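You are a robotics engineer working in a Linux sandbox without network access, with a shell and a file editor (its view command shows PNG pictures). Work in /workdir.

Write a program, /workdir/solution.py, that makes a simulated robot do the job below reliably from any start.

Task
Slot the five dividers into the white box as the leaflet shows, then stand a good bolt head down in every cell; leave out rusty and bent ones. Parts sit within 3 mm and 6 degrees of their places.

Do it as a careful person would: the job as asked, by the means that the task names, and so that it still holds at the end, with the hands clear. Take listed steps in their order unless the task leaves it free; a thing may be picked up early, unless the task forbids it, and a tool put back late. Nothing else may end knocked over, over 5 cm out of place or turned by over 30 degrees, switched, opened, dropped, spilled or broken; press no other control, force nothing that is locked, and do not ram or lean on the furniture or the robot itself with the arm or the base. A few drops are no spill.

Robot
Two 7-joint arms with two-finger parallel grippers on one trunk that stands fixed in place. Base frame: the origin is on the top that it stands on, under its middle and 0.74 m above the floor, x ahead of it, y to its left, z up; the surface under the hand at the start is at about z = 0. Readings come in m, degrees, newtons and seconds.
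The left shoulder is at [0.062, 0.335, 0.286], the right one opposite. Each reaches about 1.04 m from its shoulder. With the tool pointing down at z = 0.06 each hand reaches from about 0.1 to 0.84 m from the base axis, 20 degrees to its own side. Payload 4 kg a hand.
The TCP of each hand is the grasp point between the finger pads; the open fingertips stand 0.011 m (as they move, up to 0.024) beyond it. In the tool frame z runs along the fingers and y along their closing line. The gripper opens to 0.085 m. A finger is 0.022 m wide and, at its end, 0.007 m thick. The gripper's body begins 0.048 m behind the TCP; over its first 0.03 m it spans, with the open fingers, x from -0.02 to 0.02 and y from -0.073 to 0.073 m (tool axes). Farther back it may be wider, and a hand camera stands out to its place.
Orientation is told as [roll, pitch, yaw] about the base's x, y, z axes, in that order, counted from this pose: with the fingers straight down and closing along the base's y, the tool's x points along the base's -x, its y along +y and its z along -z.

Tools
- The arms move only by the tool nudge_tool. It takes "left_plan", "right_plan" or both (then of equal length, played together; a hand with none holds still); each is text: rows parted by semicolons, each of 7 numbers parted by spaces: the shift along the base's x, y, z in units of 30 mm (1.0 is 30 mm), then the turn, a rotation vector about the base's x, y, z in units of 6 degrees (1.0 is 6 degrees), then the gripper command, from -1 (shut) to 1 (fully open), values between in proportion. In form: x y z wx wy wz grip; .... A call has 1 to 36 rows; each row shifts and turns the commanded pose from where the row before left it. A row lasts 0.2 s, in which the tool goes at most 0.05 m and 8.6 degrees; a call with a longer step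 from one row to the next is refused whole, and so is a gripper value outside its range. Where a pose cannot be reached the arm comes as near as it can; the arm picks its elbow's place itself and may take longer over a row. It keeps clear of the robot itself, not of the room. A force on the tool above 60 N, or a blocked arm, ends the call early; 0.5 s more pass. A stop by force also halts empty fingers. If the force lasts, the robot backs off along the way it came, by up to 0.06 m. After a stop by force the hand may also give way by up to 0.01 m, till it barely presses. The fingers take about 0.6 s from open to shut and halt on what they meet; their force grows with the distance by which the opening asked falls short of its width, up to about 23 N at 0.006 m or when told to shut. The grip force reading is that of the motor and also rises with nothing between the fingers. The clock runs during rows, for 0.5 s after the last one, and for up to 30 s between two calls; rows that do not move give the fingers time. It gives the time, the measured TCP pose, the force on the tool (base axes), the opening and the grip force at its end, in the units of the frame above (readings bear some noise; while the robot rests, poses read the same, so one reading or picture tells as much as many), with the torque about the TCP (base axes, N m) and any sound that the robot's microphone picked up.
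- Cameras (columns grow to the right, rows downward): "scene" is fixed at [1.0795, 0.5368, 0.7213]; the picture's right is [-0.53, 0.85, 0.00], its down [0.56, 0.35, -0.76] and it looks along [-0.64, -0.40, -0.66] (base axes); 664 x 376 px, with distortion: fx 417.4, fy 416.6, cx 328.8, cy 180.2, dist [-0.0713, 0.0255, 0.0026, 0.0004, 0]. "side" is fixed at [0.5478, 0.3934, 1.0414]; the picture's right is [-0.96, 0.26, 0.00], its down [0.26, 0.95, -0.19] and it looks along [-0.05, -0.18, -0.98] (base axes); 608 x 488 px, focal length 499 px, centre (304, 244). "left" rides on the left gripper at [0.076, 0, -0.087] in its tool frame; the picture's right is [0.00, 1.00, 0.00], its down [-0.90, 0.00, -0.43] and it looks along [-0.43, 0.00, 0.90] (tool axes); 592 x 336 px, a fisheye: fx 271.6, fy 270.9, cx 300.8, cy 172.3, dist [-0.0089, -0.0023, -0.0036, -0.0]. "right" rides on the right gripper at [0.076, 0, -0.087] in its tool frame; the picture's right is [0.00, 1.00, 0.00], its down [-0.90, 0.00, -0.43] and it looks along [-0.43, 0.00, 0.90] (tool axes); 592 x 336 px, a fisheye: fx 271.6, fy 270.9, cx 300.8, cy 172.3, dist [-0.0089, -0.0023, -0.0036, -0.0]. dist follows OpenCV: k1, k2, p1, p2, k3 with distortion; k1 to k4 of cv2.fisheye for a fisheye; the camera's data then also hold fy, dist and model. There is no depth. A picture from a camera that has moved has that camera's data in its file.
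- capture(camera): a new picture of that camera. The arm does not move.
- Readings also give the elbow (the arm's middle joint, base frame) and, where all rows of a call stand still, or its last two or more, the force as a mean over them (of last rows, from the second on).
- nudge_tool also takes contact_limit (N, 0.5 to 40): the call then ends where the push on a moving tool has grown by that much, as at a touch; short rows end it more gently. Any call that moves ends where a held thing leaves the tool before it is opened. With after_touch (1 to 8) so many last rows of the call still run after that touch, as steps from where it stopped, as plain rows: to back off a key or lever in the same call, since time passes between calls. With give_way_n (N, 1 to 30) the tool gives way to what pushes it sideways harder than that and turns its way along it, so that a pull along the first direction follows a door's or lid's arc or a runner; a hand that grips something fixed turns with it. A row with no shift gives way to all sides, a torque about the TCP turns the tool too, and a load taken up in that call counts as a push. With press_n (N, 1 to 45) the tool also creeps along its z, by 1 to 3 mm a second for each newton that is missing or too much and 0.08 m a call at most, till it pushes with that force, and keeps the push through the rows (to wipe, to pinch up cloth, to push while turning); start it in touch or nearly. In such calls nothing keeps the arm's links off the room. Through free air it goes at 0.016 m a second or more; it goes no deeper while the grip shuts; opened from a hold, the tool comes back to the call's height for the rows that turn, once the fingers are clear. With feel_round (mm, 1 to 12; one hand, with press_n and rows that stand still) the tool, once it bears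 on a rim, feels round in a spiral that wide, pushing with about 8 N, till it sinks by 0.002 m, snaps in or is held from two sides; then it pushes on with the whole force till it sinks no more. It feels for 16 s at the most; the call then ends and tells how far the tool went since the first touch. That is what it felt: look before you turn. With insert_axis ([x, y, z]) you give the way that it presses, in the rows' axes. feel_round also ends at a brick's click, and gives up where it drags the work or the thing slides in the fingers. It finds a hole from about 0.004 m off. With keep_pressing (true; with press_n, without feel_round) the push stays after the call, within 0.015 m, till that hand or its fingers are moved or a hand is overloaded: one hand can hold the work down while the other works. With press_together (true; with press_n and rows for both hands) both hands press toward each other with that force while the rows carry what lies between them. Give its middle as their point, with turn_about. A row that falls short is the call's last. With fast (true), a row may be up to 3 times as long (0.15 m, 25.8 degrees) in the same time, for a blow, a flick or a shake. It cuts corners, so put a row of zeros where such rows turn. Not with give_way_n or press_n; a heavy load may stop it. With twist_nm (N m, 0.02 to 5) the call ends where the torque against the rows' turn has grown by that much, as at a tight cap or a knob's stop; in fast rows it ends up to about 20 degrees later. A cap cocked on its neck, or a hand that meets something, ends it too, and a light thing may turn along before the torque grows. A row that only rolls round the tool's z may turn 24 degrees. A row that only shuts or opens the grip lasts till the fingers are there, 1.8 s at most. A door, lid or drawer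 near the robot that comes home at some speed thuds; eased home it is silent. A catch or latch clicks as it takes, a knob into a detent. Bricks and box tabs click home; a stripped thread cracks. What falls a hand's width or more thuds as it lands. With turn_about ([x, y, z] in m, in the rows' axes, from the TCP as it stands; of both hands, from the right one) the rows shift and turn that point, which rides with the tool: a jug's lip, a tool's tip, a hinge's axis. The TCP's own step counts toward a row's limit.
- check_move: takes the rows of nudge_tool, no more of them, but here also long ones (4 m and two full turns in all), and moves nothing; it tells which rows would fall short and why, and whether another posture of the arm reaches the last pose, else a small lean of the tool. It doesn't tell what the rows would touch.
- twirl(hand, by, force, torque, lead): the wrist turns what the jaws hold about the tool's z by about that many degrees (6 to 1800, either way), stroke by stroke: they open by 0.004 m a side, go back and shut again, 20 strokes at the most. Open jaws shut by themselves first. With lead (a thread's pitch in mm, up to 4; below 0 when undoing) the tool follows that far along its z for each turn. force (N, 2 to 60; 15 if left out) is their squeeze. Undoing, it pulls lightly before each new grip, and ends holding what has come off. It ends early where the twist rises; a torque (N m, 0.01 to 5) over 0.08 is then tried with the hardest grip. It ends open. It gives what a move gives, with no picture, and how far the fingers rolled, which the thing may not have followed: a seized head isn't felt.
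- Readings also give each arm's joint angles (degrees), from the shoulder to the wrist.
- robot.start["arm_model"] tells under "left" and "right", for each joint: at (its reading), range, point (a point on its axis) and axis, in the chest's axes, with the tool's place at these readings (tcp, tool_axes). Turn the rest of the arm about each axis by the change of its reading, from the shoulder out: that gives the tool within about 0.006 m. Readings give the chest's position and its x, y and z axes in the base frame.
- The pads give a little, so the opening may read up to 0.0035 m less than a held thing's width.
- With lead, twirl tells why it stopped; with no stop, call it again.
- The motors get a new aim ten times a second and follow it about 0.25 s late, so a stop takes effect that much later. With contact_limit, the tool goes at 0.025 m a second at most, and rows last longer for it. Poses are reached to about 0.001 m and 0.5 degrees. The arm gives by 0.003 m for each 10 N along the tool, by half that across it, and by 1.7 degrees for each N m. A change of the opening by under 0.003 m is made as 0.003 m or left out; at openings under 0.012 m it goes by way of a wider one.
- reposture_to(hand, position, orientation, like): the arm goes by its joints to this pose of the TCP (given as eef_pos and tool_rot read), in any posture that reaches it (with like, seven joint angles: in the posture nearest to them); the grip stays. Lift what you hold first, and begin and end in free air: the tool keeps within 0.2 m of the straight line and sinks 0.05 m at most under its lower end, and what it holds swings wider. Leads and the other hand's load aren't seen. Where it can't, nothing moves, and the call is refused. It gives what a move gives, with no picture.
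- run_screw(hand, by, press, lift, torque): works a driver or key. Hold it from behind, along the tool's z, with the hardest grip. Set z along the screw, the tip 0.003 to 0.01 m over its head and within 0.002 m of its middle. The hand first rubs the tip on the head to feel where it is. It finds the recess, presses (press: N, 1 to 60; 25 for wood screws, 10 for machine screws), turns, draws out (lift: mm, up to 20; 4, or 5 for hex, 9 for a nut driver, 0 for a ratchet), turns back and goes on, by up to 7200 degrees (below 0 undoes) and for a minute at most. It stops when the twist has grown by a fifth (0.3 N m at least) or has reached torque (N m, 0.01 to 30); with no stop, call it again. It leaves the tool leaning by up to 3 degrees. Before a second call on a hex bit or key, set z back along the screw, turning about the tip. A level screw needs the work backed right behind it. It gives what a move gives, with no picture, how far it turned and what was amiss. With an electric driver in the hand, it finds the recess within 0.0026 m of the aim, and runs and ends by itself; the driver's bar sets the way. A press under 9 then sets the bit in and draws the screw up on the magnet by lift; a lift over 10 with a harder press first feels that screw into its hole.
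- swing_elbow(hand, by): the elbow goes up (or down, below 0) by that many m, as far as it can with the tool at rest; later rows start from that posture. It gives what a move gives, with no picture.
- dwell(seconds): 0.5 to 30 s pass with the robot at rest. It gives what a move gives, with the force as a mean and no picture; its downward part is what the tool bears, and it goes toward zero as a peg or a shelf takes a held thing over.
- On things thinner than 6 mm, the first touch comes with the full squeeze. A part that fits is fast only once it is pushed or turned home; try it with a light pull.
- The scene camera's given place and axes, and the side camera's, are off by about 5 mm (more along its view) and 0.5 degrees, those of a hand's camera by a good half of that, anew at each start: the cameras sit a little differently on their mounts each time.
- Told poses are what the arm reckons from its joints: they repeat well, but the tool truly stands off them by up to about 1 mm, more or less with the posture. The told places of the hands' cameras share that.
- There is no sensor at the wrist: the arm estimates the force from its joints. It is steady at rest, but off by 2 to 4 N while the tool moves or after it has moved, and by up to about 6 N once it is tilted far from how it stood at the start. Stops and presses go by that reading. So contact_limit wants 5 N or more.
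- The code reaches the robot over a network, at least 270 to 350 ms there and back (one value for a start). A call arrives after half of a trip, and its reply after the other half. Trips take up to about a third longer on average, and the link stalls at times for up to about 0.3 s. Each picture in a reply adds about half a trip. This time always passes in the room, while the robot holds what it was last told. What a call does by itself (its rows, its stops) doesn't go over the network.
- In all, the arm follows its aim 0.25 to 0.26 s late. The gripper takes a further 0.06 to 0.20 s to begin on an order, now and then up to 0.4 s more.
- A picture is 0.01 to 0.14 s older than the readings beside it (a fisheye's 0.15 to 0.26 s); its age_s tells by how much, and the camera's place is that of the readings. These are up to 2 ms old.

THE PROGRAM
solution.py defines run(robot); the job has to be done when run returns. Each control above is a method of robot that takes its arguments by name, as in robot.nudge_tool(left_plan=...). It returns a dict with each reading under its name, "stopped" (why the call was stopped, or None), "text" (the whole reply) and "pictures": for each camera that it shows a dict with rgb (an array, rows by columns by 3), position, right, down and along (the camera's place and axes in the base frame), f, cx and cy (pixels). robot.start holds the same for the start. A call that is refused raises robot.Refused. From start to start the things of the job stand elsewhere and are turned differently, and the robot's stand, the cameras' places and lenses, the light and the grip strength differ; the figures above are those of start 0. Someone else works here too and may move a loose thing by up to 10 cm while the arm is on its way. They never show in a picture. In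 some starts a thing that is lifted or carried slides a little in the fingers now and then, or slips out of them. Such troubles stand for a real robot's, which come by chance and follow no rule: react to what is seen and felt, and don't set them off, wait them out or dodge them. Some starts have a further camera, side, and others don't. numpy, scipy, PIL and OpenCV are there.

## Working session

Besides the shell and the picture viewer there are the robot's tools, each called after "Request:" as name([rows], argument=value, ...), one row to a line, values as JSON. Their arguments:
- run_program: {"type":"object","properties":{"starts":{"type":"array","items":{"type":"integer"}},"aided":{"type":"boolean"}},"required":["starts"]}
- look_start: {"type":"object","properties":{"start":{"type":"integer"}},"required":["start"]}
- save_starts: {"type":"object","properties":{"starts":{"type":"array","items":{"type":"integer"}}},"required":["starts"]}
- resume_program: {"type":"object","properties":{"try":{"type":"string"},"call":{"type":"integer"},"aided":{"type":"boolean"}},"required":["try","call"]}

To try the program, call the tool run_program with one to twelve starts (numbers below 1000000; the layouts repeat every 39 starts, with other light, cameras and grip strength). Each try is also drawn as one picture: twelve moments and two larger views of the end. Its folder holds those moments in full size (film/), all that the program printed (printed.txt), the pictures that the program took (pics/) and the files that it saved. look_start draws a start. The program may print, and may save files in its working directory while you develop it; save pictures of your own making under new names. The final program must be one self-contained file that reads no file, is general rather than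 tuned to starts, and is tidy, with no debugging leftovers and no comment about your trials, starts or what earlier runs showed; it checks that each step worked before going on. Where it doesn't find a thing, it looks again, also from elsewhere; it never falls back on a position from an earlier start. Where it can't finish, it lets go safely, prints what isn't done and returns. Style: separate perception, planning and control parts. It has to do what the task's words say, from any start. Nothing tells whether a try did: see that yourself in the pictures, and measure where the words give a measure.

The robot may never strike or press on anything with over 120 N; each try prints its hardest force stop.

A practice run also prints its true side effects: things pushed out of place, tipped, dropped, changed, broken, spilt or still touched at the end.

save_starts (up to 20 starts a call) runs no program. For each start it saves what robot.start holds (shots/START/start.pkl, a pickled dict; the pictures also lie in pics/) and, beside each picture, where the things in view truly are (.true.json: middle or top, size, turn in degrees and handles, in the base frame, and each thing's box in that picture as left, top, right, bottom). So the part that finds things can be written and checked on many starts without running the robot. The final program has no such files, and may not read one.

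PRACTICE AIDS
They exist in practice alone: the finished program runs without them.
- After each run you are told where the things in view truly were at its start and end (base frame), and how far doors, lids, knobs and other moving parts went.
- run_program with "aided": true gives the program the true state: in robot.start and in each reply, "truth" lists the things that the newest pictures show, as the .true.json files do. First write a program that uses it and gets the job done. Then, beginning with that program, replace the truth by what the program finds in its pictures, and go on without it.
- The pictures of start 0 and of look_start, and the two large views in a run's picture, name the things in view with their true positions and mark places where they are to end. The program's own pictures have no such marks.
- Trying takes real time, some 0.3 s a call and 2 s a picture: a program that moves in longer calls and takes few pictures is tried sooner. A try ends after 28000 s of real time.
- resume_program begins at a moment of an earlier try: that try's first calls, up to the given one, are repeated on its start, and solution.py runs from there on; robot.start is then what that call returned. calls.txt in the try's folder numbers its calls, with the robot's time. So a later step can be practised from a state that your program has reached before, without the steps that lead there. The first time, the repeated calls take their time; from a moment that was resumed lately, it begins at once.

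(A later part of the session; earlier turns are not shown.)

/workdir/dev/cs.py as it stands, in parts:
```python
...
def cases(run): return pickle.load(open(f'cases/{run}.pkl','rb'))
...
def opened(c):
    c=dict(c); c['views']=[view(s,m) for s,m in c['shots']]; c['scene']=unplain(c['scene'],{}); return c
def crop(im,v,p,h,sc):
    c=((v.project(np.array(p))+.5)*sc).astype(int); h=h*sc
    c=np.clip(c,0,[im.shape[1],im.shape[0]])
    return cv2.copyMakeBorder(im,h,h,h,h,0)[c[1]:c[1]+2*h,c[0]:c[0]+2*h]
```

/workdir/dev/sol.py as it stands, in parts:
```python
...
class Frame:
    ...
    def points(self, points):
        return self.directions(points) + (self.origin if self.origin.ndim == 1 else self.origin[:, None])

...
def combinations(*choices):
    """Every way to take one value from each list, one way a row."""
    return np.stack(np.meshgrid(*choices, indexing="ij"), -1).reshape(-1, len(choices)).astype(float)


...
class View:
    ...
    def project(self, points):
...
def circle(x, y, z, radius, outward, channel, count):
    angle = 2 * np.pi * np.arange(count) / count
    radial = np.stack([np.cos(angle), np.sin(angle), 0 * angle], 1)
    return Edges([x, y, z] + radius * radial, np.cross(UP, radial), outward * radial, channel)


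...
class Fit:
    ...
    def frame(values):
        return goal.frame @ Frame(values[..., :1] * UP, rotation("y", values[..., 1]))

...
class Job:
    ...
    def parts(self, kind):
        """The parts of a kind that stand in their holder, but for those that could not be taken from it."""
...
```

```bash
cd /workdir/dev; cat det.py cs.py t42.py mkset.py dbg.py inj.py; cat cases.txt | cut -c1-200
```

```text
from sol import *
from itertools import permutations
CFG=dict(c=6.0, fill={'bolt':0.5,'long':0.4,'short':0.4}, fl=0.2)

def ridges(corners, across, step):
    """Rows (point, way along, normals of the two faces that meet there) for the edges round both faces of a plate."""
    rows = []
    for start, end in corners:
        edge = line(start, end, across, "", step)
        outward = np.cross(edge.along, across)
        rows += [np.stack([edge.points + side * across, edge.along, outward, side * edge.bright], 1) for side in (-0.5, 0.5)]
    return rows

@cache
def wireframe(kind):
    def plate(half, top, height, across, step):
        a, b, c, d = [(*(s * np.array(half)), z) for s, z in ((-1, top), (1, top), (1, top - height), (-1, top - height))]
        return [(a, b), (b, c), (c, d), (d, a)], np.array(across)
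    if kind == "bolt":
        rows=[]
        top = HEAD_HEIGHT - BOLT_LENGTH
        rows += ridges(*plate((HEAD_HALF[0], 0), top, HEAD_HEIGHT, (0, 2 * HEAD_HALF[1], 0), 0), 0.005)
        s,ac=plate((0, HEAD_HALF[1]), top, HEAD_HEIGHT, (-2 * HEAD_HALF[0], 0, 0), 0)
        rows += ridges(s[::2], ac, 0.005)
        n=12
        for turn in 2*np.pi*np.arange(n)/n:
            r,n1,n2=(rotation("z",turn+k*np.pi/n)[:,0] for k in (0,-1,1))
            e=line(SHANK_RADIUS*r-0.002*UP,SHANK_RADIUS*r+(top+0.002)*UP,n1,"",0.006)
            rows.append(np.stack([e.points,e.along,e.bright,0*e.bright+n2],1))
            rows.append(np.array([[0.0055*r,np.cross(UP,r),r,UP]]))
        inside=np.vstack([combinations([0],[0],np.linspace(-0.004,-0.056,8)),combinations((-0.009,0,0.009),[0],[-0.064])])
    else:
        half=DIVIDER_LENGTH[kind]/2
        sides,across=plate((half,0),0,DIVIDER_HEIGHT,(0,DIVIDER_THICKNESS,0),0)
        z=0 if kind=="long" else -DIVIDER_HEIGHT/2
        for x in SLOTS[kind]:
            sides+=[((x-0.0017,0,z-0.002),(x-0.0017,0,z-0.022)),((x+0.0017,0,z-0.022),(x+0.0017,0,z-0.002))]
        rows=ridges(sides,across,0.011)
        xs=np.r_[SLOTS[kind]-CELL_PITCH/2,SLOTS[kind][-1]+CELL_PITCH/2]
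        inside=combinations(np.r_[xs-0.006,xs+0.006],[0],np.linspace(-0.007,-0.041,4))
    rows=np.vstack(rows); rows[:,0]+=HEIGHT[kind]/2*UP
    return rows.astype(np.float32), (inside+HEIGHT[kind]/2*UP).astype(np.float32)

class Sight:
    def __init__(self, view, kind, scene, centre, half, step):
        self.eye=view.position.astype(np.float32); self.step=step
        grid=ground_grid(centre[:2],(half,half),step); self.low=grid[0,0].astype(np.float32)
        self.seen=cv2.erode(view.from_above(view.clear,grid,0),np.ones((5,5)))>0.99
        rgb=view.from_above(cv2.GaussianBlur(view.rgb,(0,0),0.6),grid,0)
        self.rgb=rgb
        light=100*np.log(rgb+20); self.light=light
        gx,gy=(cv2.Sobel(light,cv2.CV_32F,dx,1-dx)/8*0.001/step for dx in (1,0))
        g=((gx+1j*gy)**2).mean(-1); size=np.abs(g)
        self.way=self.seen*g/(size+CFG['c']**2)
        red,green,blue=np.moveaxis(rgb,2,0)
        grey=(blue+5)/(red+5)
        if kind=="bolt":
            k=np.ones((round(0.03/step),)*2)
            stands_out=grey-cv2.morphologyEx(np.minimum(grey,1.2),cv2.MORPH_OPEN,k)
            fill=np.clip(np.min([(stands_out-0.1)/0.08,(1.3-grey)/0.1,(blue-45)/20],0),-1,1)
            known=view.silhouette([b.outline for b in scene.upright],1)
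            fill=np.where(view.from_above(known,grid,0)>0.5,0,fill)
        else:
            fill=-np.maximum(np.clip((grey-0.72)/0.1,0,1),np.clip(2*cv2.blur(size/(size+CFG['c']**2),(5,5)),0,1))
        self.fill=(fill*self.seen).astype(np.float32)
        self.blur(0.002)
    def blur(self,sigma):
        s=sigma/self.step
        w=np.dstack([self.way.real,self.way.imag]).astype(np.float32)
        w=cv2.GaussianBlur(w,(0,0),s)*np.hypot(1,sigma/0.0015)
        self.field=(w[...,0]-1j*w[...,1]).astype(np.complex64)
    def pixel(self,points):
        flat=self.eye[:2]+(points[...,:2]-self.eye[:2])*(self.eye[2]/(self.eye[2]-points[...,2:]))
        i=np.clip(np.rint((flat-self.low)/self.step).astype(np.int32),0,len(self.fill)-1)
        return i[...,1],i[...,0]
    def along(self,points,ways):
        d=ways[...,:2]+(points[...,:2]-self.eye[:2])*(ways[...,2:]/(self.eye[2]-points[...,2:]))
        d=d[...,0]+1j*d[...,1]
        return np.minimum(-(self.field[self.pixel(points)]*d*d).real/(np.abs(d)**2+0.01),1)
    def segments(self):
        found=cv2.createLineSegmentDetector().detect(np.clip(self.light[...,1]-310,0,255).astype(np.uint8))[0].reshape(-1,2,2)
        found=found[np.linalg.norm(found[:,1]-found[:,0],axis=1)*self.step>0.022]
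        found=found[self.seen[tuple(found.mean(1).astype(int).T[::-1])]]
        return np.dstack([self.low+self.step*found,np.zeros((len(found),2))])

def line_seeds(sights,kind,centre,half,random,count=40000):
    segs=[s.segments() for s in sights]; out=[]
    for (a,A),(b,B) in permutations(zip(sights,segs),2):
        normal=np.cross(B[:,0]-b.eye,B[:,1]-b.eye); rays=A-a.eye
        t=(normal@(b.eye-a.eye))/(rays@normal.T+1e-12)
        ends=a.eye+np.einsum("ikj,ikc->ijkc",t,rays).reshape(-1,2,3)
        ok=((ends[...,2]>-0.003)&(ends[...,2]<0.125)).all(1)&(np.abs(ends.mean(1)[:,:2]-centre[:2])<half).all(1)
        out.append(ends[ok])
    ends=np.vstack(out); way=ends[:,1]-ends[:,0]; length=np.linalg.norm(way,axis=1); way/=length[:,None]
    pts=ends[:,:1]+np.linspace(0.05,0.95,8)[:,None]*(ends[:,1:]-ends[:,:1])
    sup=np.sort([s.along(pts,way[:,None]).mean(1) for s in sights],0)[1:].mean(0).clip(0)*(length<DIVIDER_LENGTH[kind]+0.015)
    w=sup**6*np.minimum(length,0.1)**2+1e-20
    k=random.choice(len(ends),count,p=w/w.sum())
    x=way[k]; y=np.cross(x,random.normal(size=(count,3))); y/=np.linalg.norm(y,axis=1,keepdims=True)
    axes=np.stack([x,y,np.cross(x,y)],-1)
    slack=np.abs(DIVIDER_LENGTH[kind]-0.005-length[k])/2
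    off=np.c_[slack*random.uniform(-1.5,1.5,count).clip(-1,1),np.zeros(count),random.choice([-1,1],count)*DIVIDER_HEIGHT/2]
    return Frame(ends[k].mean(1),axes)@Frame(off,np.eye(3))

def colour_seeds(sights,centre,half,random,count=40000):
    pts=random.uniform([*centre[:2]-half,0.003],[*centre[:2]+half,0.1],(1000000,3)).astype(np.float32)
    w=np.mean([s.fill[s.pixel(pts)] for s in sights],0).clip(0).astype(float)**4+1e-12
    return Frame(pts[random.choice(len(pts),count,p=w/w.sum())].astype(float),Rotation.random(count,random).as_matrix())

def heights(scene,centre,half,step=0.001):
    grid=ground_grid(centre[:2],(half,half),step); low=grid[0,0]; H=np.zeros(grid.shape[:2],np.float32)
    def paint(points,z):
        cv2.fillConvexPoly(H,cv2.convexHull(np.rint((points[:,:2]-low)/step).astype(np.int32)),float(z))
    for b in sorted(scene.plates,key=lambda b:b.frame.origin[2]): paint(b.outline,b.frame.origin[2])
    for x,y in POCKETS: paint(level(scene.places["tray"]).points(circle(x,y,0,POCKET_RADIUS,1,"",16).points),PLATE_Z)
    for b in sorted(scene.upright,key=lambda b:b.frame.origin[2]): paint(b.outline,b.frame.origin[2])
    lo,hi=cv2.erode(H,np.ones((3,3))),cv2.dilate(H,np.ones((5,5)))
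    def at(points):
        i=np.clip(np.rint((points[...,:2]-low)/step).astype(np.int32),0,len(H)-1)
        return lo[i[...,1],i[...,0]],hi[i[...,1],i[...,0]]
    return at

def find_stray(views,kind,scene,centre,half,step,info=None):
    step=0.001 if half>0.1 else 0.0007
    sights=[Sight(v,kind,scene,centre,half+0.13,step) for v in views]
    rows,inside=wireframe(kind); ground=heights(scene,centre,half+0.08)
    points,ways,first,second=np.moveaxis(rows,1,0)
    def terms(frames):
        frames=Frame(frames.origin.astype(np.float32),frames.axes.astype(np.float32))
        T=np.swapaxes(frames.axes,1,2)
        P,W,I=points@T+frames.origin[:,None],ways@T,inside@T+frames.origin[:,None]
        e,f=0,0
        for s in sights:
            eye=np.einsum("fij,fi->fj",frames.axes,s.eye-frames.origin)
            rim=(eye@first.T>(points*first).sum(1))!=(eye@second.T>(points*second).sum(1))
            which=np.nonzero(rim)[0]
            e=e+np.bincount(which,s.along(P[rim],W[rim]),len(eye))/np.maximum(rim.sum(1),1)
            facing=1 if kind=="bolt" else np.clip(np.abs(eye[:,1])/np.linalg.norm(eye,axis=1)*4-0.6,0,1)
            f=f+facing*s.fill[s.pixel(I)].mean(1)
        lo,hi=ground(P)
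        sunk=np.clip((lo-P[...,2]-0.002)/0.004,0,1).mean(1)
        afloat=np.clip(((P[...,2]-hi).min(1)-0.003)/0.015,0,1)
        return e/len(sights),CFG['fill'][kind]*f/len(sights),-sunk,-CFG['fl']*afloat
    def merits(frames):
        return np.concatenate([sum(terms(frames[i:i+4000])) for i in range(0,len(frames.origin),4000)])
    random=np.random.default_rng(0)
    frames=colour_seeds(sights,centre,half,random,20000) if kind=="bolt" else line_seeds(sights,kind,centre,half,random)
    flips=Rotation.from_rotvec(np.pi*np.vstack([np.zeros((9,3)),np.eye(3)])).as_matrix()
    N=3000; spread=[0.3,0.3,0.7] if kind=='bolt' else [0.3,0.1,0.1]
    for size,parents in zip(np.geomspace(1,0.04,14),np.geomspace(600,10,14).astype(int)):
        for s in sights: s.blur(0.0006+0.0014*size)
        best=np.argsort(-merits(frames))[:parents]
        change=random.normal(size=(N,6))*size*(np.arange(N)[:,None]>=parents)*random.uniform(0.2,1,(N,1))
        turns=Rotation.from_rotvec(change[:,3:]*spread).as_matrix()
        turns[parents:]=turns[parents:]@random.choice(flips,N-parents)
        frames=frames[np.resize(best,N)]@Frame(0.008*change[:,:3],turns)
    final=merits(frames); k=final.argmax()
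    if info is not None: info.update(terms=[float(t[0]) for t in terms(frames[k:k+1])],sights=sights,merits=merits,fterms=terms)
    return Part(kind,frames[k]@level((0,0,0),HEIGHT[kind]/2)),float(final[k])
from ev import *
import time
def cases(run): return pickle.load(open(f'cases/{run}.pkl','rb'))
def case(run,call):
    c=[c for c in cases(run) if c['call']==call][0]; return opened(c)
def opened(c):
    c=dict(c); c['views']=[view(s,m) for s,m in c['shots']]; c['scene']=unplain(c['scene'],{}); return c
def crop(im,v,p,h,sc):
    c=((v.project(np.array(p))+.5)*sc).astype(int); h=h*sc
    c=np.clip(c,0,[im.shape[1],im.shape[0]])
    return cv2.copyMakeBorder(im,h,h,h,h,0)[c[1]:c[1]+2*h,c[0]:c[0]+2*h]
from cs import *
import det,sys
SET=[('011_start22',[90,98,108,179,187]),('011_start23',[115,123,132]),('011_start25',[80,88,172]),('011_start26',[41,49,58]),('011_start27',[103,111,177,186]),('011_start29',[112,120,182,191]),
 ('011_start24',[235,372,494,554,584,646,673,755,763]),('011_start28',[228,283,404,412,445,461,480,505,551])]
def one(c):
    info={}; t=time.time(); p,m=det.find_stray(c['views'],c['kind'],c['scene'],c['centre'],c['half'],0,info)
    T=[t_ for t_ in c['truth'] if np.abs(np.array(t_['centre'])[:2]-c['centre'][:2]).max()<c['half']]
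    d=min(T,key=lambda t:np.linalg.norm(p.middle-t['centre'])) if T else None
    tilt=np.degrees(np.arccos(p.frame.axes[2,2]))
    print(c['run'][4:],c['call'],c['kind'],c['half'],'%.1fs'%(time.time()-t),'m %.2f'%m,np.round(info['terms'],2).tolist(),'at',(p.middle*1e3).round().tolist(),'tilt %.0f'%tilt,'| none' if d is None else f"| err {np.linalg.norm(p.middle-d['centre'])*1e3:.1f} tilt {d['tilt']}",flush=True)
    return p,m,info
if __name__=='__main__':
    for run,calls in SET:
        cs=cases(run)
        if len(sys.argv)>1 and (cs[0]['kind']=='bolt')!=(sys.argv[1]=='bolt'): continue
        for call in calls: one(opened(min(cs,key=lambda c:abs(c['call']-call))))
"""collect find_stray calls (views, scene, truth) of runs into cases/<run>.pkl"""
from ev import *
import sys
os.makedirs('cases',exist_ok=True)
for run in sys.argv[1:]:
    L=load(run); sh={s[0]:s for s in shots(L)}; out=[]
    for n,i,a,o in pickle.load(open(f'/workdir/runs/{run}/ev.pkl','rb')):
        if n!='find_stray': continue
        views,kind,scene=a[0],a[1],a[2]
        seen={}
        for j in range(max(0,i-12),i+1):
            for t in L[j][2].get('truth',[]): seen[(t['name'],tuple(np.round(t['centre'],2)))]=t
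        known=[unplain(p,sh).middle for p in scene[2]]
        loose=[t for t in seen.values() if (('bolt' in t['name'] and 'bright' in t['name']) if kind=='bolt' else kind in t['name']) and min(np.linalg.norm(np.array(known)-t['centre'],axis=1))>0.006]
        out.append(dict(run=run,call=i,shots=[(sh[v[1]],v[2]) for v in views],kind=kind,scene=scene,centre=a[3],half=a[4],truth=loose))
    pickle.dump(out,open(f'cases/{run}.pkl','wb'))
    for c in out: print(run,c['call'],c['kind'],c['half'],c['centre'].round(2).tolist(),[(t['centre'],t['yaw'],t['tilt']) for t in c['truth']])


# ---- development only
import pickle as _pickle, time as _time, traceback as _tb
_LOG = open('log.txt', 'w'); _EV = []; _T = {}
np.set_printoptions(suppress=True, linewidth=220, precision=2)
_MM = np.array([1e3, 1e3, 1e3, 57.3, 57.3, 57.3])
def _n(): return len(_T['tap'].log) - 1
def _say(*a): print(f'[{_n()}]', *[round(x, 4) if isinstance(x, float) else x for x in a], file=_LOG, flush=True)
_print = print
def print(*a, **k):
    if k: _print(*a, **k)
    else: _say('PRINT', *a)
class _Tap:
    def __init__(s, robot):
        s._r = robot; s.start = robot.start; s.log = [('start', {}, robot.start)]
    def __getattr__(s, n):
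        f = getattr(s._r, n)
        if not callable(f) or n == 'Refused': return f
        def call(**k):
            out = f(**k); s.log.append((n, k, out))
            if out.get('stopped') or (n == 'nudge_tool' and 'left the tool' in out['text']):
                h = 'left' if 'left_plan' in k else 'right'
                _say('STOP', str(out['stopped'])[:70], np.round(out[h + '_eef_pos'], 4).tolist(), out[h + '_wrist_force'], out[h + '_grip_width'], 't', out['clock'])
            elif n == 'nudge_tool' and 'short' in out['text'].lower().replace('short divider', ''): _say('SHORT', out['text'][:200].replace(chr(10), ' '))
            snd = [x for x in out if 'sound' in x and out[x]]
            if snd: _say('SOUND', [out[x] for x in snd])
            return out
        return call
def _rel(a, b):
    if a is None: return None
    r = b.frame.inverse() @ a.frame; r = r @ level((0, 0, wrap(r.yaw, np.pi) - r.yaw))
    return np.r_[r.origin, Rotation.from_matrix(r.axes).as_rotvec()] * _MM
def _plain(x):
    if isinstance(x, View): return ('view', x._call, x._mount)
    if isinstance(x, Part): return ('part', x.kind, x.frame.origin, x.frame.axes)
    if isinstance(x, Frame): return ('frame', x.origin, x.axes)
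    if isinstance(x, Calibration): return np.r_[x.mount, x.gains]
    if isinstance(x, Scene): return ('scene', x._args[0], _plain(x._args[1]), x._args[2])
    if isinstance(x, Reach): return ('reach', x.shoulder)
    if isinstance(x, Rescue): return None
    if isinstance(x, Fit): return ('fit', x.values, x.shares, x.counts)
    if isinstance(x, (list, tuple)): return [_plain(y) for y in x]
    return x
_vi = View.__init__
def _view_init(s, picture, cal=None, *a, **k):
    _vi(s, picture, cal, *a, **k); s._call = _n(); s._mount = cal and np.r_[cal.mount, cal.gains]
View.__init__ = _view_init
def _watch(name, show):
< truncated lines 253-334 >
..., 0.06] [([0.564, -0.095, 0.01], 105.0, 109)]
011_start22 223 short 0.09 [0.4, 0.38, 0.05] [([0.564, -0.095, 0.01], 105.0, 109)]
011_start23 115 short 0.2 [0.73, 0.18, 0.06] [([0.699, 0.178, 0.049], 176.0, 0)]
011_start23 123 short 0.2 [0.52, 0.17, 0.06] [([0.699, 0.178, 0.049], 176.0, 0)]
011_start23 132 short 0.2 [0.28, 0.17, 0.06] [([0.699, 0.178, 0.049], 176.0, 0)]
011_start23 148 short 0.2 [0.73, 0.18, 0.06] [([0.699, 0.178, 0.049], 176.0, 0)]
011_start23 157 short 0.2 [0.52, 0.17, 0.06] [([0.699, 0.178, 0.049], 176.0, 0)]
011_start23 166 short 0.2 [0.28, 0.17, 0.06] [([0.699, 0.178, 0.049], 176.0, 0)]
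011_start23 182 short 0.2 [0.73, 0.18, 0.06] [([0.699, 0.178, 0.049], 176.0, 0)]
011_start23 190 short 0.09 [0.71, 0.16, 0.11] [([0.699, 0.178, 0.049], 176.0, 0)]
011_start23 198 short 0.2 [0.52, 0.17, 0.06] [([0.699, 0.178, 0.049], 176.0, 0)]
011_start23 207 short 0.2 [0.28, 0.17, 0.06] [([0.699, 0.178, 0.049], 176.0, 0)]
011_start23 223 short 0.2 [0.73, 0.18, 0.06] [([0.699, 0.178, 0.049], 176.0, 0)]
011_start23 232 short 0.2 [0.52, 0.17, 0.06] [([0.699, 0.178, 0.049], 176.0, 0)]
011_start23 240 short 0.09 [0.7, 0.17, 0.05] [([0.699, 0.178, 0.049], 176.0, 0)]
011_start23 249 short 0.2 [0.28, 0.17, 0.06] [([0.699, 0.178, 0.049], 176.0, 0)]
011_start23 265 short 0.2 [0.73, 0.18, 0.06] [([0.699, 0.178, 0.049], 176.0, 0)]
011_start23 274 short 0.2 [0.52, 0.17, 0.06] [([0.699, 0.178, 0.049], 176.0, 0)]
011_start23 283 short 0.2 [0.28, 0.17, 0.06] [([0.699, 0.178, 0.049], 176.0, 0)]
011_start23 299 short 0.2 [0.73, 0.18, 0.06] [([0.699, 0.178, 0.049], 176.0, 0)]
011_start23 308 short 0.2 [0.52, 0.17, 0.06] [([0.699, 0.178, 0.049], 176.0, 0)]
011_start23 316 short 0.2 [0.28, 0.17, 0.06] [([0.699, 0.178, 0.049], 176.0, 0)]
011_start24 235 bolt 0.2 [0.52, -0.03, 0.06] []
011_start24 243 bolt 0.09 [0.71, 0.05, 0.09] []
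011_start24 372 bolt 0.2 [0.52, -0.02, 0.06] []
011_start24 380 bolt 0.09 [0.71, 0.07, 0.06] []
011_start24 422 bolt 0.2 [0.52, -0.03, 0.06] [([0.388, 0.171, 0.006], -152.0, 90)]
011_start24 431 bolt 0.09 [0.71, 0.08, 0.1] [([0.388, 0.171, 0.006], -152.0, 90)]
011_start24 494 bolt 0.2 [0.52, 0.22, 0.06] [([0.388, 0.171, 0.006], -152.0, 90)]
011_start24 502 bolt 0.09 [0.43, 0.41, 0.03] [([0.388, 0.171, 0.006], -152.0, 90)]
011_start24 554 bolt 0.2 [0.52, 0.22, 0.06] [([0.388, 0.171, 0.006], -152.0, 90)]
011_start24 563 bolt 0.09 [0.6, 0.38, 0.0] [([0.388, 0.171, 0.006], -152.0, 90)]
011_start24 584 bolt 0.2 [0.52, 0.22, 0.06] [([0.388, 0.171, 0.006], -152.0, 90)]
011_start24 593 bolt 0.09 [0.35, 0.38, 0.0] [([0.388, 0.171, 0.006], -152.0, 90)]
011_start24 611 bolt 0.2 [0.52, 0.22, 0.06] [([0.388, 0.171, 0.006], -152.0, 90)]
011_start24 619 bolt 0.09 [0.35, 0.38, 0.0] [([0.388, 0.171, 0.006], -152.0, 90)]
011_start24 628 bolt 0.2 [0.52, -0.03, 0.06] [([0.388, 0.171, 0.006], -152.0, 90)]
011_start24 636 bolt 0.09 [0.71, 0.03, 0.07] [([0.388, 0.171, 0.006], -152.0, 90)]
011_start24 646 bolt 0.2 [0.5, -0.23, 0.06] [([0.388, 0.171, 0.006], -152.0, 90)]
011_start24 655 bolt 0.09 [0.64, -0.23, 0.11] [([0.388, 0.171, 0.006], -152.0, 90)]
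011_start24 673 bolt 0.2 [0.52, 0.22, 0.06] [([0.388, 0.171, 0.006], -152.0, 90)]
011_start24 681 bolt 0.09 [0.37, 0.38, 0.03] [([0.388, 0.171, 0.006], -152.0, 90)]
011_start24 700 bolt 0.2 [0.52, 0.22, 0.06] [([0.388, 0.171, 0.006], -152.0, 90)]
011_start24 709 bolt 0.09 [0.6, 0.38, 0.0] [([0.388, 0.171, 0.006], -152.0, 90)]
011_start24 728 bolt 0.2 [0.52, 0.22, 0.06] [([0.388, 0.171, 0.006], -152.0, 90)]
011_start24 737 bolt 0.09 [0.62, 0.39, 0.0] [([0.388, 0.171, 0.006], -152.0, 90)]
011_start24 755 bolt 0.2 [0.52, 0.22, 0.06] [([0.388, 0.171, 0.006], -152.0, 90)]
011_start24 763 bolt 0.09 [0.39, 0.17, 0.01] [([0.388, 0.171, 0.006], -152.0, 90)]
011_start25 80 short 0.2 [0.52, -0.19, 0.06] [([0.552, -0.181, 0.036], 102.0, 4), ([0.533, -0.187, 0.039], 102.0, 52)]
011_start25 88 short 0.09 [0.53, -0.19, 0.04] [([0.552, -0.181, 0.036], 102.0, 4), ([0.533, -0.187, 0.039], 102.0, 52)]
011_start25 97 short 0.2 [0.52, 0.03, 0.06] [([0.552, -0.181, 0.036], 102.0, 4), ([0.533, -0.187, 0.039], 102.0, 52)]
011_start25 106 short 0.09 [0.54, -0.15, 0.06] [([0.552, -0.181, 0.036], 102.0, 4), ([0.533, -0.187, 0.039], 102.0, 52)]
011_start25 116 short 0.2 [0.52, 0.27, 0.06] [([0.552, -0.181, 0.036], 102.0, 4), ([0.533, -0.187, 0.039], 102.0, 52)]
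011_start25 172 short 0.2 [0.52, -0.19, 0.06] [([0.535, -0.186, 0.039], 102.0, 52)]
011_start25 180 short 0.09 [0.53, -0.19, 0.04] [([0.535, -0.186, 0.039], 102.0, 52)]
011_start25 188 short 0.2 [0.52, 0.03, 0.06] [([0.535, -0.186, 0.039], 102.0, 52)]
011_start25 196 short 0.09 [0.54, -0.15, 0.07] [([0.535, -0.186, 0.039], 102.0, 52)]
011_start25 206 short 0.2 [0.52, 0.27, 0.06] [([0.535, -0.186, 0.039], 102.0, 52)]
011_start25 215 short 0.09 [0.45, 0.34, 0.05] [([0.535, -0.186, 0.039], 102.0, 52)]
011_start25 244 short 0.2 [0.52, -0.19, 0.06] [([0.539, -0.185, 0.039], 102.0, 52)]
011_start25 252 short 0.09 [0.54, -0.18, 0.04] [([0.539, -0.185, 0.039], 102.0, 52)]
011_start25 260 short 0.2 [0.52, 0.03, 0.06] [([0.539, -0.185, 0.039], 102.0, 52)]
011_start25 268 short 0.09 [0.54, -0.15, 0.07] [([0.539, -0.185, 0.039], 102.0, 52)]
011_start25 278 short 0.2 [0.52, 0.27, 0.06] [([0.539, -0.185, 0.039], 102.0, 52)]
011_start25 307 short 0.2 [0.51, -0.19, 0.06] [([0.532, -0.186, 0.039], 103.0, 52)]
011_start25 316 short 0.09 [0.53, -0.19, 0.04] [([0.532, -0.186, 0.039], 103.0, 52)]
011_start25 324 short 0.2 [0.52, 0.03, 0.06] [([0.532, -0.186, 0.039], 103.0, 52)]
011_start25 333 short 0.09 [0.53, -0.16, 0.06] [([0.532, -0.186, 0.039], 103.0, 52)]
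011_start25 343 short 0.2 [0.52, 0.27, 0.06] [([0.532, -0.186, 0.039], 103.0, 52)]
011_start25 352 short 0.09 [0.45, 0.35, 0.05] [([0.532, -0.186, 0.039], 103.0, 52)]
011_start25 374 short 0.2 [0.51, -0.19, 0.06] [([0.532, -0.186, 0.039], 103.0, 52)]
011_start25 383 short 0.09 [0.53, -0.19, 0.04] [([0.532, -0.186, 0.039], 103.0, 52)]
011_start25 391 short 0.2 [0.52, 0.03, 0.06] [([0.532, -0.186, 0.039], 103.0, 52)]
011_start25 400 short 0.09 [0.53, -0.16, 0.06] [([0.532, -0.186, 0.039], 103.0, 52)]
011_start25 410 short 0.2 [0.52, 0.27, 0.06] [([0.532, -0.186, 0.039], 103.0, 52)]
011_start25 432 short 0.2 [0.52, -0.19, 0.06] [([0.532, -0.186, 0.039], 103.0, 52)]
011_start25 441 short 0.09 [0.53, -0.19, 0.04] [([0.532, -0.186, 0.039], 103.0, 52)]
011_start25 449 short 0.2 [0.52, 0.03, 0.06] [([0.532, -0.186, 0.039], 103.0, 52)]
011_start25 458 short 0.09 [0.53, -0.16, 0.06] [([0.532, -0.186, 0.039], 103.0, 52)]
011_start25 468 short 0.2 [0.52, 0.27, 0.06] [([0.532, -0.186, 0.039], 103.0, 52)]
011_start25 476 short 0.09 [0.45, 0.35, 0.05] [([0.532, -0.186, 0.039], 103.0, 52)]
011_start25 498 short 0.2 [0.52, -0.19, 0.06] [([0.532, -0.186, 0.039], 103.0, 52)]
011_start25 507 short 0.09 [0.53, -0.19, 0.04] [([0.532, -0.186, 0.039], 103.0, 52)]
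011_start25 515 short 0.2 [0.52, 0.03, 0.06] [([0.532, -0.186, 0.039], 103.0, 52)]
011_start25 524 short 0.09 [0.54, -0.15, 0.06] [([0.532, -0.186, 0.039], 103.0, 52)]
011_start25 534 short 0.2 [0.52, 0.27, 0.06] [([0.532, -0.186, 0.039], 103.0, 52)]
011_start25 556 short 0.2 [0.52, -0.19, 0.06] [([0.551, -0.18, 0.036], 103.0, 4), ([0.532, -0.186, 0.039], 103.0, 52)]
011_start25 564 short 0.09 [0.53, -0.19, 0.04] [([0.551, -0.18, 0.036], 103.0, 4), ([0.532, -0.186, 0.039], 103.0, 52)]
011_start25 573 short 0.2 [0.52, 0.03, 0.06] [([0.551, -0.18, 0.036], 103.0, 4), ([0.532, -0.186, 0.039], 103.0, 52)]
011_start25 582 short 0.09 [0.54, -0.15, 0.06] [([0.551, -0.18, 0.036], 103.0, 4), ([0.532, -0.186, 0.039], 103.0, 52)]
011_start25 592 short 0.2 [0.52, 0.27, 0.06] [([0.551, -0.18, 0.036], 103.0, 4), ([0.532, -0.186, 0.039], 103.0, 52)]
011_start26 41 long 0.2 [0.74, 0.18, 0.06] [([0.665, 0.156, 0.044], -171.0, 9)]
011_start26 49 long 0.2 [0.53, 0.17, 0.06] [([0.665, 0.156, 0.044], -171.0, 9)]
011_start26 58 long 0.2 [0.28, 0.17, 0.06] [([0.665, 0.156, 0.044], -171.0, 9)]
011_start26 90 long 0.2 [0.74, 0.18, 0.06] [([0.665, 0.156, 0.044], -171.0, 9)]
011_start26 99 long 0.2 [0.53, 0.17, 0.06] [([0.665, 0.156, 0.044], -171.0, 9)]
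011_start26 108 long 0.2 [0.28, 0.17, 0.06] [([0.665, 0.156, 0.044], -171.0, 9)]
011_start26 146 long 0.2 [0.74, 0.18, 0.06] [([0.664, 0.156, 0.044], -171.0, 9)]
011_start26 154 long 0.2 [0.53, 0.17, 0.06] [([0.664, 0.156, 0.044], -171.0, 9)]
011_start26 163 long 0.2 [0.28, 0.17, 0.06] [([0.664, 0.156, 0.044], -171.0, 9)]
011_start26 199 long 0.2 [0.74, 0.18, 0.06] [([0.664, 0.156, 0.044], -171.0, 9)]
011_start26 208 long 0.2 [0.53, 0.17, 0.06] [([0.664, 0.156, 0.044], -171.0, 9)]
011_start26 217 long 0.2 [0.28, 0.17, 0.06] [([0.664, 0.156, 0.044], -171.0, 9)]
011_start27 103 short 0.2 [0.76, 0.18, 0.06] [([0.668, 0.232, 0.011], 167.0, 89)]
011_start27 111 short 0.09 [0.7, 0.23, 0.03] [([0.668, 0.232, 0.011], 167.0, 89)]
011_start27 177 short 0.2 [0.76, 0.18, 0.06] [([0.658, 0.21, 0.024], 66.0, 0)]
011_start27 186 short 0.2 [0.53, 0.17, 0.06] [([0.658, 0.21, 0.024], 66.0, 0)]
011_start27 195 short 0.2 [0.28, 0.17, 0.06] [([0.658, 0.21, 0.024], 66.0, 0)]
011_start27 233 short 0.2 [0.76, 0.17, 0.06] [([0.658, 0.21, 0.024], 66.0, 0)]
011_start27 241 short 0.2 [0.53, 0.17, 0.06] [([0.658, 0.21, 0.024], 66.0, 0)]
011_start27 250 short 0.2 [0.28, 0.17, 0.06] [([0.658, 0.21, 0.024], 66.0, 0)]
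011_start27 275 short 0.2 [0.76, 0.17, 0.06] [([0.658, 0.21, 0.024], 66.0, 0)]
011_start27 284 short 0.2 [0.53, 0.17, 0.06] [([0.658, 0.21, 0.024], 66.0, 0)]
011_start27 293 short 0.2 [0.28, 0.17, 0.06] [([0.658, 0.21, 0.024], 66.0, 0)]
011_start27 309 short 0.2 [0.76, 0.17, 0.06] [([0.658, 0.21, 0.024], 66.0, 0)]
011_start27 317 short 0.2 [0.53, 0.17, 0.06] [([0.658, 0.21, 0.024], 66.0, 0)]
011_start27 326 short 0.2 [0.28, 0.17, 0.06] [([0.658, 0.21, 0.024], 66.0, 0)]
011_start27 342 short 0.2 [0.76, 0.17, 0.06] [([0.658, 0.21, 0.024], 66.0, 0)]
011_start27 351 short 0.2 [0.53, 0.17, 0.06] [([0.658, 0.21, 0.024], 66.0, 0)]
011_start27 360 short 0.2 [0.28, 0.17, 0.06] [([0.658, 0.21, 0.024], 66.0, 0)]
011_start27 376 short 0.2 [0.76, 0.17, 0.06] [([0.658, 0.21, 0.024], 66.0, 0)]
011_start27 385 short 0.2 [0.53, 0.17, 0.06] [([0.658, 0.21, 0.024], 66.0, 0)]
011_start27 393 short 0.2 [0.28, 0.17, 0.06] [([0.658, 0.21, 0.024], 66.0, 0)]
011_start27 409 short 0.2 [0.76, 0.17, 0.06] [([0.658, 0.21, 0.024], 66.0, 0)]
011_start27 418 short 0.2 [0.53, 0.17, 0.06] [([0.658, 0.21, 0.024], 66.0, 0)]
011_start27 427 short 0.2 [0.28, 0.17, 0.06] [([0.658, 0.21, 0.024], 66.0, 0)]
011_start28 228 bolt 0.2 [0.42, 0.03, 0.06] [([0.264, 0.272, 0.03], -142.0, 90)]
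011_start28 236 bolt 0.09 [0.25, -0.04, 0.02] [([0.264, 0.272, 0.03], -142.0, 90)]
011_start28 283 bolt 0.2 [0.42, 0.03, 0.06] [([0.264, 0.272, 0.03], -142.0, 90), ([0.428, 0.062, 0.048], 135.0, 0)]
011_start28 292 bolt 0.09 [0.25, -0.04, 0.02] [([0.264, 0.272, 0.03], -142.0, 90), ([0.428, 0.062, 0.048], 135.0, 0)]
011_start28 404 bolt 0.2 [0.25, 0.2, 0.06] [([0.264, 0.272, 0.03], -142.0, 90)]
011_start28 412 bolt 0.09 [0.26, 0.27, 0.03] [([0.264, 0.272, 0.03], -142.0, 90)]
011_start28 445 bolt 0.2 [0.25, 0.21, 0.06] [([0.269, 0.253, 0.03], -175.0, 83)]
011_start28 453 bolt 0.09 [0.42, 0.31, 0.09] [([0.269, 0.253, 0.03], -175.0, 83)]
011_start28 461 bolt 0.2 [0.42, 0.03, 0.06] [([0.269, 0.253, 0.03], -175.0, 83)]
011_start28 470 bolt 0.09 [0.25, -0.05, 0.02] [([0.269, 0.253, 0.03], -175.0, 83)]
011_start28 480 bolt 0.2 [0.57, -0.13, 0.06] [([0.269, 0.253, 0.03], -175.0, 83)]
011_start28 489 bolt 0.09 [0.39, -0.21, 0.08] [([0.269, 0.253, 0.03], -175.0, 83)]
011_start28 505 bolt 0.2 [0.25, 0.2, 0.06] [([0.269, 0.253, 0.03], -175.0, 83)]
011_start28 513 bolt 0.09 [0.42, 0.37, 0.1] [([0.269, 0.253, 0.03], -175.0, 83)]
011_start28 521 bolt 0.2 [0.42, 0.03, 0.06] [([0.269, 0.253, 0.03], -175.0, 83)]
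011_start28 530 bolt 0.09 [0.25, -0.04, 0.02] [([0.269, 0.253, 0.03], -175.0, 83)]
011_start28 551 bolt 0.2 [0.25, 0.21, 0.06] [([0.269, 0.253, 0.03], -175.0, 83)]
011_start28 559 bolt 0.09 [0.41, 0.35, 0.13] [([0.269, 0.253, 0.03], -175.0, 83)]
011_start28 568 bolt 0.2 [0.42, 0.03, 0.06] [([0.269, 0.253, 0.03], -175.0, 83)]
011_start28 576 bolt 0.09 [0.25, -0.07, 0.02] [([0.269, 0.253, 0.03], -175.0, 83)]
011_start28 584 bolt 0.2 [0.57, -0.13, 0.06] [([0.269, 0.253, 0.03], -175.0, 83)]
011_start28 592 bolt 0.09 [0.38, -0.23, 0.1] [([0.269, 0.253, 0.03], -175.0, 83)]
011_start28 608 bolt 0.2 [0.25, 0.2, 0.06] [([0.269, 0.253, 0.03], -175.0, 83)]
011_start28 616 bolt 0.09 [0.36, 0.37, 0.08] [([0.269, 0.253, 0.03], -175.0, 83)]
011_start28 625 bolt 0.2 [0.42, 0.03, 0.06] [([0.269, 0.253, 0.03], -175.0, 83)]
011_start28 633 bolt 0.09 [0.25, -0.07, 0.02] [([0.269, 0.253, 0.03], -175.0, 83)]
011_start28 641 bolt 0.2 [0.57, -0.13, 0.06] [([0.269, 0.253, 0.03], -175.0, 83)]
011_start28 649 bolt 0.09 [0.38, -0.22, 0.1] [([0.269, 0.253, 0.03], -175.0, 83)]
011_start28 665 bolt 0.2 [0.25, 0.2, 0.06] [([0.269, 0.253, 0.03], -175.0, 83)]
011_start28 673 bolt 0.09 [0.4, 0.37, 0.1] [([0.269, 0.253, 0.03], -175.0, 83)]
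011_start28 682 bolt 0.2 [0.42, 0.03, 0.06] [([0.269, 0.253, 0.03], -175.0, 83)]
011_start28 690 bolt 0.09 [0.25, -0.07, 0.02] [([0.269, 0.253, 0.03], -175.0, 83)]
011_start28 698 bolt 0.2 [0.57, -0.13, 0.06] [([0.269, 0.253, 0.03], -175.0, 83)]
011_start28 706 bolt 0.09 [0.71, 0.06, 0.1] [([0.269, 0.253, 0.03], -175.0, 83)]
011_start28 722 bolt 0.2 [0.25, 0.2, 0.06] [([0.269, 0.253, 0.03], -175.0, 83)]
011_start28 730 bolt 0.09 [0.39, 0.38, 0.13] [([0.269, 0.253, 0.03], -175.0, 83)]
011_start28 739 bolt 0.2 [0.42, 0.03, 0.06] [([0.269, 0.253, 0.03], -175.0, 83)]
011_start28 747 bolt 0.09 [0.25, -0.07, 0.02] [([0.269, 0.253, 0.03], -175.0, 83)]
011_start28 755 bolt 0.2 [0.57, -0.13, 0.06] [([0.269, 0.253, 0.03], -175.0, 83)]
011_start28 763 bolt 0.09 [0.68, 0.05, 0.08] [([0.269, 0.253, 0.03], -175.0, 83)]
011_start28 779 bolt 0.2 [0.25, 0.2, 0.06] [([0.269, 0.253, 0.03], -175.0, 83)]
011_start28 787 bolt 0.09 [0.4, 0.37, 0.1] [([0.269, 0.253, 0.03], -175.0, 83)]
011_start28 796 bolt 0.2 [0.42, 0.03, 0.06] [([0.269, 0.253, 0.03], -175.0, 83)]
011_start28 805 bolt 0.09 [0.25, -0.07, 0.02] [([0.269, 0.253, 0.03], -175.0, 83)]
011_start28 813 bolt 0.2 [0.57, -0.13, 0.06] [([0.269, 0.253, 0.03], -175.0, 83)]
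011_start28 821 bolt 0.09 [0.69, 0.04, 0.08] [([0.269, 0.253, 0.03], -175.0, 83)]
011_start29 112 short 0.2 [0.75, 0.17, 0.06] [([0.743, 0.144, 0.027], 174.0, 90)]
011_start29 120 short 0.09 [0.74, 0.14, 0.03] [([0.743, 0.144, 0.027], 174.0, 90)]
011_start29 182 short 0.2 [0.75, 0.17, 0.06] [([0.526, 0.172, 0.065], -108.0, 90)]
011_start29 191 short 0.2 [0.52, 0.17, 0.06] [([0.526, 0.172, 0.065], -108.0, 90)]
011_start29 200 short 0.2 [0.28, 0.17, 0.06] [([0.526, 0.172, 0.065], -108.0, 90)]
011_start29 227 short 0.2 [0.75, 0.17, 0.06] [([0.526, 0.172, 0.065], -108.0, 90)]
011_start29 235 short 0.2 [0.52, 0.17, 0.06] [([0.526, 0.172, 0.065], -108.0, 90)]
011_start29 244 short 0.2 [0.28, 0.17, 0.06] [([0.526, 0.172, 0.065], -108.0, 90)]
```

```bash
cd /workdir/dev; sed -n 44,200p dbg.py; echo -----; cat inj.py; echo ----; cat ev.py; ls /workdir/runs | tr '\n' ' '; du -sh /workdir/runs; df -h /workdir | tail -1
```

```text
    return x
_vi = View.__init__
def _view_init(s, picture, cal=None, *a, **k):
    _vi(s, picture, cal, *a, **k); s._call = _n(); s._mount = cal and np.r_[cal.mount, cal.gains]
View.__init__ = _view_init
def _watch(name, show):
    f = globals()[name]
    def g(*a, **k):
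        out = f(*a, **k); _EV.append((name, _n(), _plain(a), _plain(out))); _say(' ', name, *show(out, *a)); return out
    globals()[name] = g
_watch('find_twist', lambda o, *a: [round(o * 57.3, 1)])
_watch('find_pocketed_bolt', lambda o, v, b, *a: [_rel(o, b)])
_watch('find_racked_divider', lambda o, v, b: [_rel(o, b)])
_watch('find_seated_bolt', lambda o, v, b: [_rel(o, b)])
_watch('find_seated_divider', lambda o, v, b: [_rel(o, b)])
_watch('find_racked_dividers', lambda o, *a: [[p.kind for p in o]])
_watch('find_roughly', lambda o, n, *a: [n, o[0].round(4).tolist(), o[1]])
_watch('calibrate_camera', lambda o, *a: [o[0].values[3:] * _MM, o[0].shares, np.array(o[1].gains)])
def _method(cls, name, show, before=False):
    f = getattr(cls, name)
    def g(s, *a, **k):
        if before: _say(name, *show(s, None, *a))
        out = f(s, *a, **k)
        if not before: _say(' ', name, *show(s, out, *a))
        return out
    setattr(cls, name, g)
_method(Workplace, 'accept', lambda s, o, n, fit: [n, o, fit.values[:3].round(4).tolist(), fit.shares, fit.counts])
_method(Workplace, 'survey', lambda s, o, n: [n, s.arm.name, len(o)])
_method(Arm, 'feel', lambda s, o, t: [s.miss(t) * _MM, s.reading[s.name + '_wrist_force'], s.width])
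_watch('plan_transfer', lambda o, *a: ['======', 'left' if o[0].shoulder[1] > 0 else 'right', o[2].top.round(3).tolist(), 'pitch', round(np.degrees(np.arccos(min(1, -o[3].axes[2, 2])))), o[1].top.round(3).tolist()])
_si = Scene.__init__
def _scene_init(s, places, parts, shoulders):
    _si(s, places, parts, shoulders); s._args = (dict(places), parts, shoulders)
Scene.__init__ = _scene_init
def _truth(p):
    things = [t for _, _, r in _T['tap'].log[-8:] for t in r.get('truth', [])]
    if not things: return ''
    t = min(things, key=lambda t: np.linalg.norm(np.array(t['centre']) - p))
    return f"TRUE {t['name']} {t['centre']} yaw {t['yaw']} tilt {t['tilt']}"
def _desc(p): return [(p.middle * 1e3).round(1), 'tilt', round(np.degrees(np.arccos(np.clip(p.frame.axes[2, 2], -1, 1)))), 'x', p.frame.axes[:, 0], 'z', p.frame.axes[:, 2]]
_watch('find_stray', lambda o, v, k, sc, c, h, st: [k, h, 'merit', round(o[1], 2), *_desc(o[0]), _truth(o[0].middle)])
_watch('plan_rescue', lambda o, *a: [None] if o is None else ['left' if o.reach.shoulder[1] > 0 else 'right', o.pick * _MM, o.width, 'grasp' if o.grasp else 'LIFT ONLY', o.meeting and (np.array(o.meeting) * _MM).round().tolist()])
_method(Arm, 'pinch', lambda s, o, *a: [s.name, s.width, s.reading[s.name + '_wrist_force'], s.miss(s.aim) * _MM])
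_method(Job, 'hand_over', lambda s, o, *a: ['done', s.arm.width])
_run = run
def run(robot):
    tap = _T['tap'] = _Tap(robot)
    try:
        _run(tap)
    except Exception:
        _say(_tb.format_exc()); raise
    finally:
        _pickle.dump(tap.log, open('log.pkl', 'wb')); _pickle.dump(_EV, open('ev.pkl', 'wb'))
-----

# ---- development only: let parts fall on purpose, to practise picking them up
_P = {'long': 0.25, 'short': 0.25, 'bolt': 0.17}; _WINDOW = (0.6, 3.5); _DROP = []
_take = Job.take; _send0 = Arm._send; _pinch0 = Arm.pinch
def _take1(s, part, grasp):
    _T.setdefault('rng', np.random.default_rng(int(s.work.robot.start['pictures']['scene']['rgb'].sum())))
    _T['arm'] = _T['rng'].random() < _P[part.kind] and s.tried and np.linalg.norm(s.tried[-1] - part.top) < 0.01
    _take(s, part, grasp)
def _pinch1(s, *a):
    _pinch0(s, *a)
    if _T.pop('arm', None): _DROP[:] = [s.reading['clock'] + 0.3 + _T['rng'].uniform(*_WINDOW)]
def _send1(s, rows, **o):
    if _DROP and s.holds_something:
        k = max(int((_DROP[0] - s.reading['clock'] - 0.35) / 0.2), 0)
        if k < len(rows) or 'contact_limit' in o:
            _DROP.clear(); k = 0 if 'contact_limit' in o else k
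            g = 2 * (s.width + 0.008) / 0.085 - 1; R = _T['rng']
            nudge = np.r_[R.normal(size=2) * 0.15, 0.1, R.uniform(-0.25, 0.25, 2), 0]
            last = [np.array(r.split(), float)[:6] * 0.8 + nudge for r in (rows[k:k + 2] + ['0 0 0 0 0 0 0'] * 2)[:2]]
            text = [' '.join(f'{v:.3f}' for v in [*r, g]) for r in last]
            _send0(s, rows[:k] + text + [f'0 0 0.1 0 0 0 {g:.3f}'] * 2 + ['0 0 0 0 0 0 -1'] * 2)
            _say('INJECTED', s.pose * _MM)
            return 'injected drop'
    elif _DROP: _DROP.clear()
    return _send0(s, rows, **o)
Job.take = _take1; Arm.pinch = _pinch1; Arm._send = _send1
----
from logs import *
import os
def unplain(x,sh):
    if isinstance(x,tuple) and x and isinstance(x[0],str):
        if x[0]=='view': return view(sh[x[1]],x[2]) if x[1] in sh else None
        if x[0]=='part': return S.Part(x[1],S.Frame(x[2],x[3]))
        if x[0]=='frame': return S.Frame(x[1],x[2])
        if x[0]=='scene': return S.Scene(x[1],unplain(x[2],sh),x[3])
        if x[0]=='reach': return S.Reach(x[1])
        if x[0]=='fit': return S.Fit(*x[1:])
    if isinstance(x,list): return [unplain(y,sh) for y in x]
    return x
def events(run,*names,L=None):
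    L=L or load(run); sh={s[0]:s for s in shots(L)}
    for n,i,a,o in pickle.load(open(f'/workdir/runs/{run}/ev.pkl','rb')):
        if n in names: yield n,i,unplain(a,sh),unplain(o,sh)
def raw(run,*names):
    """(name, call, shot, mount, other args, out) without building views"""
    L=load(run); sh={s[0]:s for s in shots(L)}
    return [(n,i,sh[a[0][1]],a[0][2],a[1:],o) for n,i,a,o in pickle.load(open(f'/workdir/runs/{run}/ev.pkl','rb')) if n in names]
MM=np.array([1e3,1e3,1e3,57.3,57.3,57.3])
def rel(a,b):
    if a is None: return None
    r=b.frame.inverse()@a.frame; r=r@S.level((0,0,S.wrap(r.yaw,np.pi)-r.yaw))
    return np.r_[r.origin,S.Rotation.from_matrix(r.axes).as_rotvec()]*MM
np.set_printoptions(precision=1,suppress=True,linewidth=200)
def label(im,t):
    im=np.ascontiguousarray(im); cv2.putText(im,t,(3,12),0,0.45,(255,255,0),1); return im
003_start0 004_start0 005_start0 005_start1 005_start10 005_start11 005_start34 006_start0 007_start1 007_start10 007_start11 007_start2 007_start3 007_start4 008_start0 008_start1 008_start10 008_start11 008_start12 008_start13 008_start2 008_start5 008_start6 008_start7 008_start8 008_start9 009_start12 009_start14 009_start15 009_start16 009_start17 009_start18 009_start19 009_start2 009_start20 009_start21 009_start5 009_start9 010_start12 010_start2 010_start21 010_start5 011_start22 011_start23 011_start24 011_start25 011_start26 011_start27 011_start28 011_start29 3.8G	/workdir/runs
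/dev/vda        252G  6.8G   75G   9% /
```

```bash
cd /workdir/dev; cat > vz.py <<'E'
from cs import *
def overlay(c,parts,h=70,sc=3,at=None):
    row=[]
    for v in c['views']:
        im=cv2.resize(np.clip(v.rgb,0,255).astype(np.uint8),None,fx=sc,fy=sc,interpolation=cv2.INTER_CUBIC)
        for p,col in parts:
            for b in p.blocks:
                P=b.frame.points(S.combinations((-b.half[0],b.half[0]),(-b.half[1],b.half[1]),(0,-b.height)))
                for i in range(8):
                    for k in (1,2,4):
                        if not i&k:
                            q=(v.project(np.linspace(P[i],P[i|k],8))+.5)*sc-.5
                            for x,y in q: cv2.circle(im,(int(round(x)),int(round(y))),1,col,-1)
        row.append(crop(im,v,at if at is not None else parts[0][0].middle,h,sc))
    return np.hstack(row)
def save(rows,name):
    from PIL import Image; Image.fromarray(np.vstack(rows)).save(f'/workdir/view/{name}.png')
E
cat > t43.py <<'E'
from vz import *
import det,t42
rows=[]
for run,call in [('011_start28',228),('011_start24',235),('011_start24',646),('011_start28',480)]:
    c=opened(min(cases(run),key=lambda c:abs(c['call']-call))); p,m,info=t42.one(c)
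    rows.append(overlay(c,[(p,(255,0,0))],h=60,sc=3))
save(rows,'a')
E
python3 t43.py
```

```text
start28 228 bolt 0.2 2.7s m 0.68 [0.3, 0.38, -0.0, -0.0] at [255.0, -56.0, 19.0] tilt 87 | none
start24 235 bolt 0.2 2.9s m 0.67 [0.41, 0.29, -0.02, -0.0] at [492.0, -221.0, 30.0] tilt 95 | none
start24 646 bolt 0.2 2.8s m 0.83 [0.44, 0.39, -0.0, -0.0] at [474.0, -216.0, 34.0] tilt 92 | none
start28 480 bolt 0.2 2.7s m 0.71 [0.43, 0.38, -0.1, -0.0] at [580.0, -134.0, 29.0] tilt 99 | none
```

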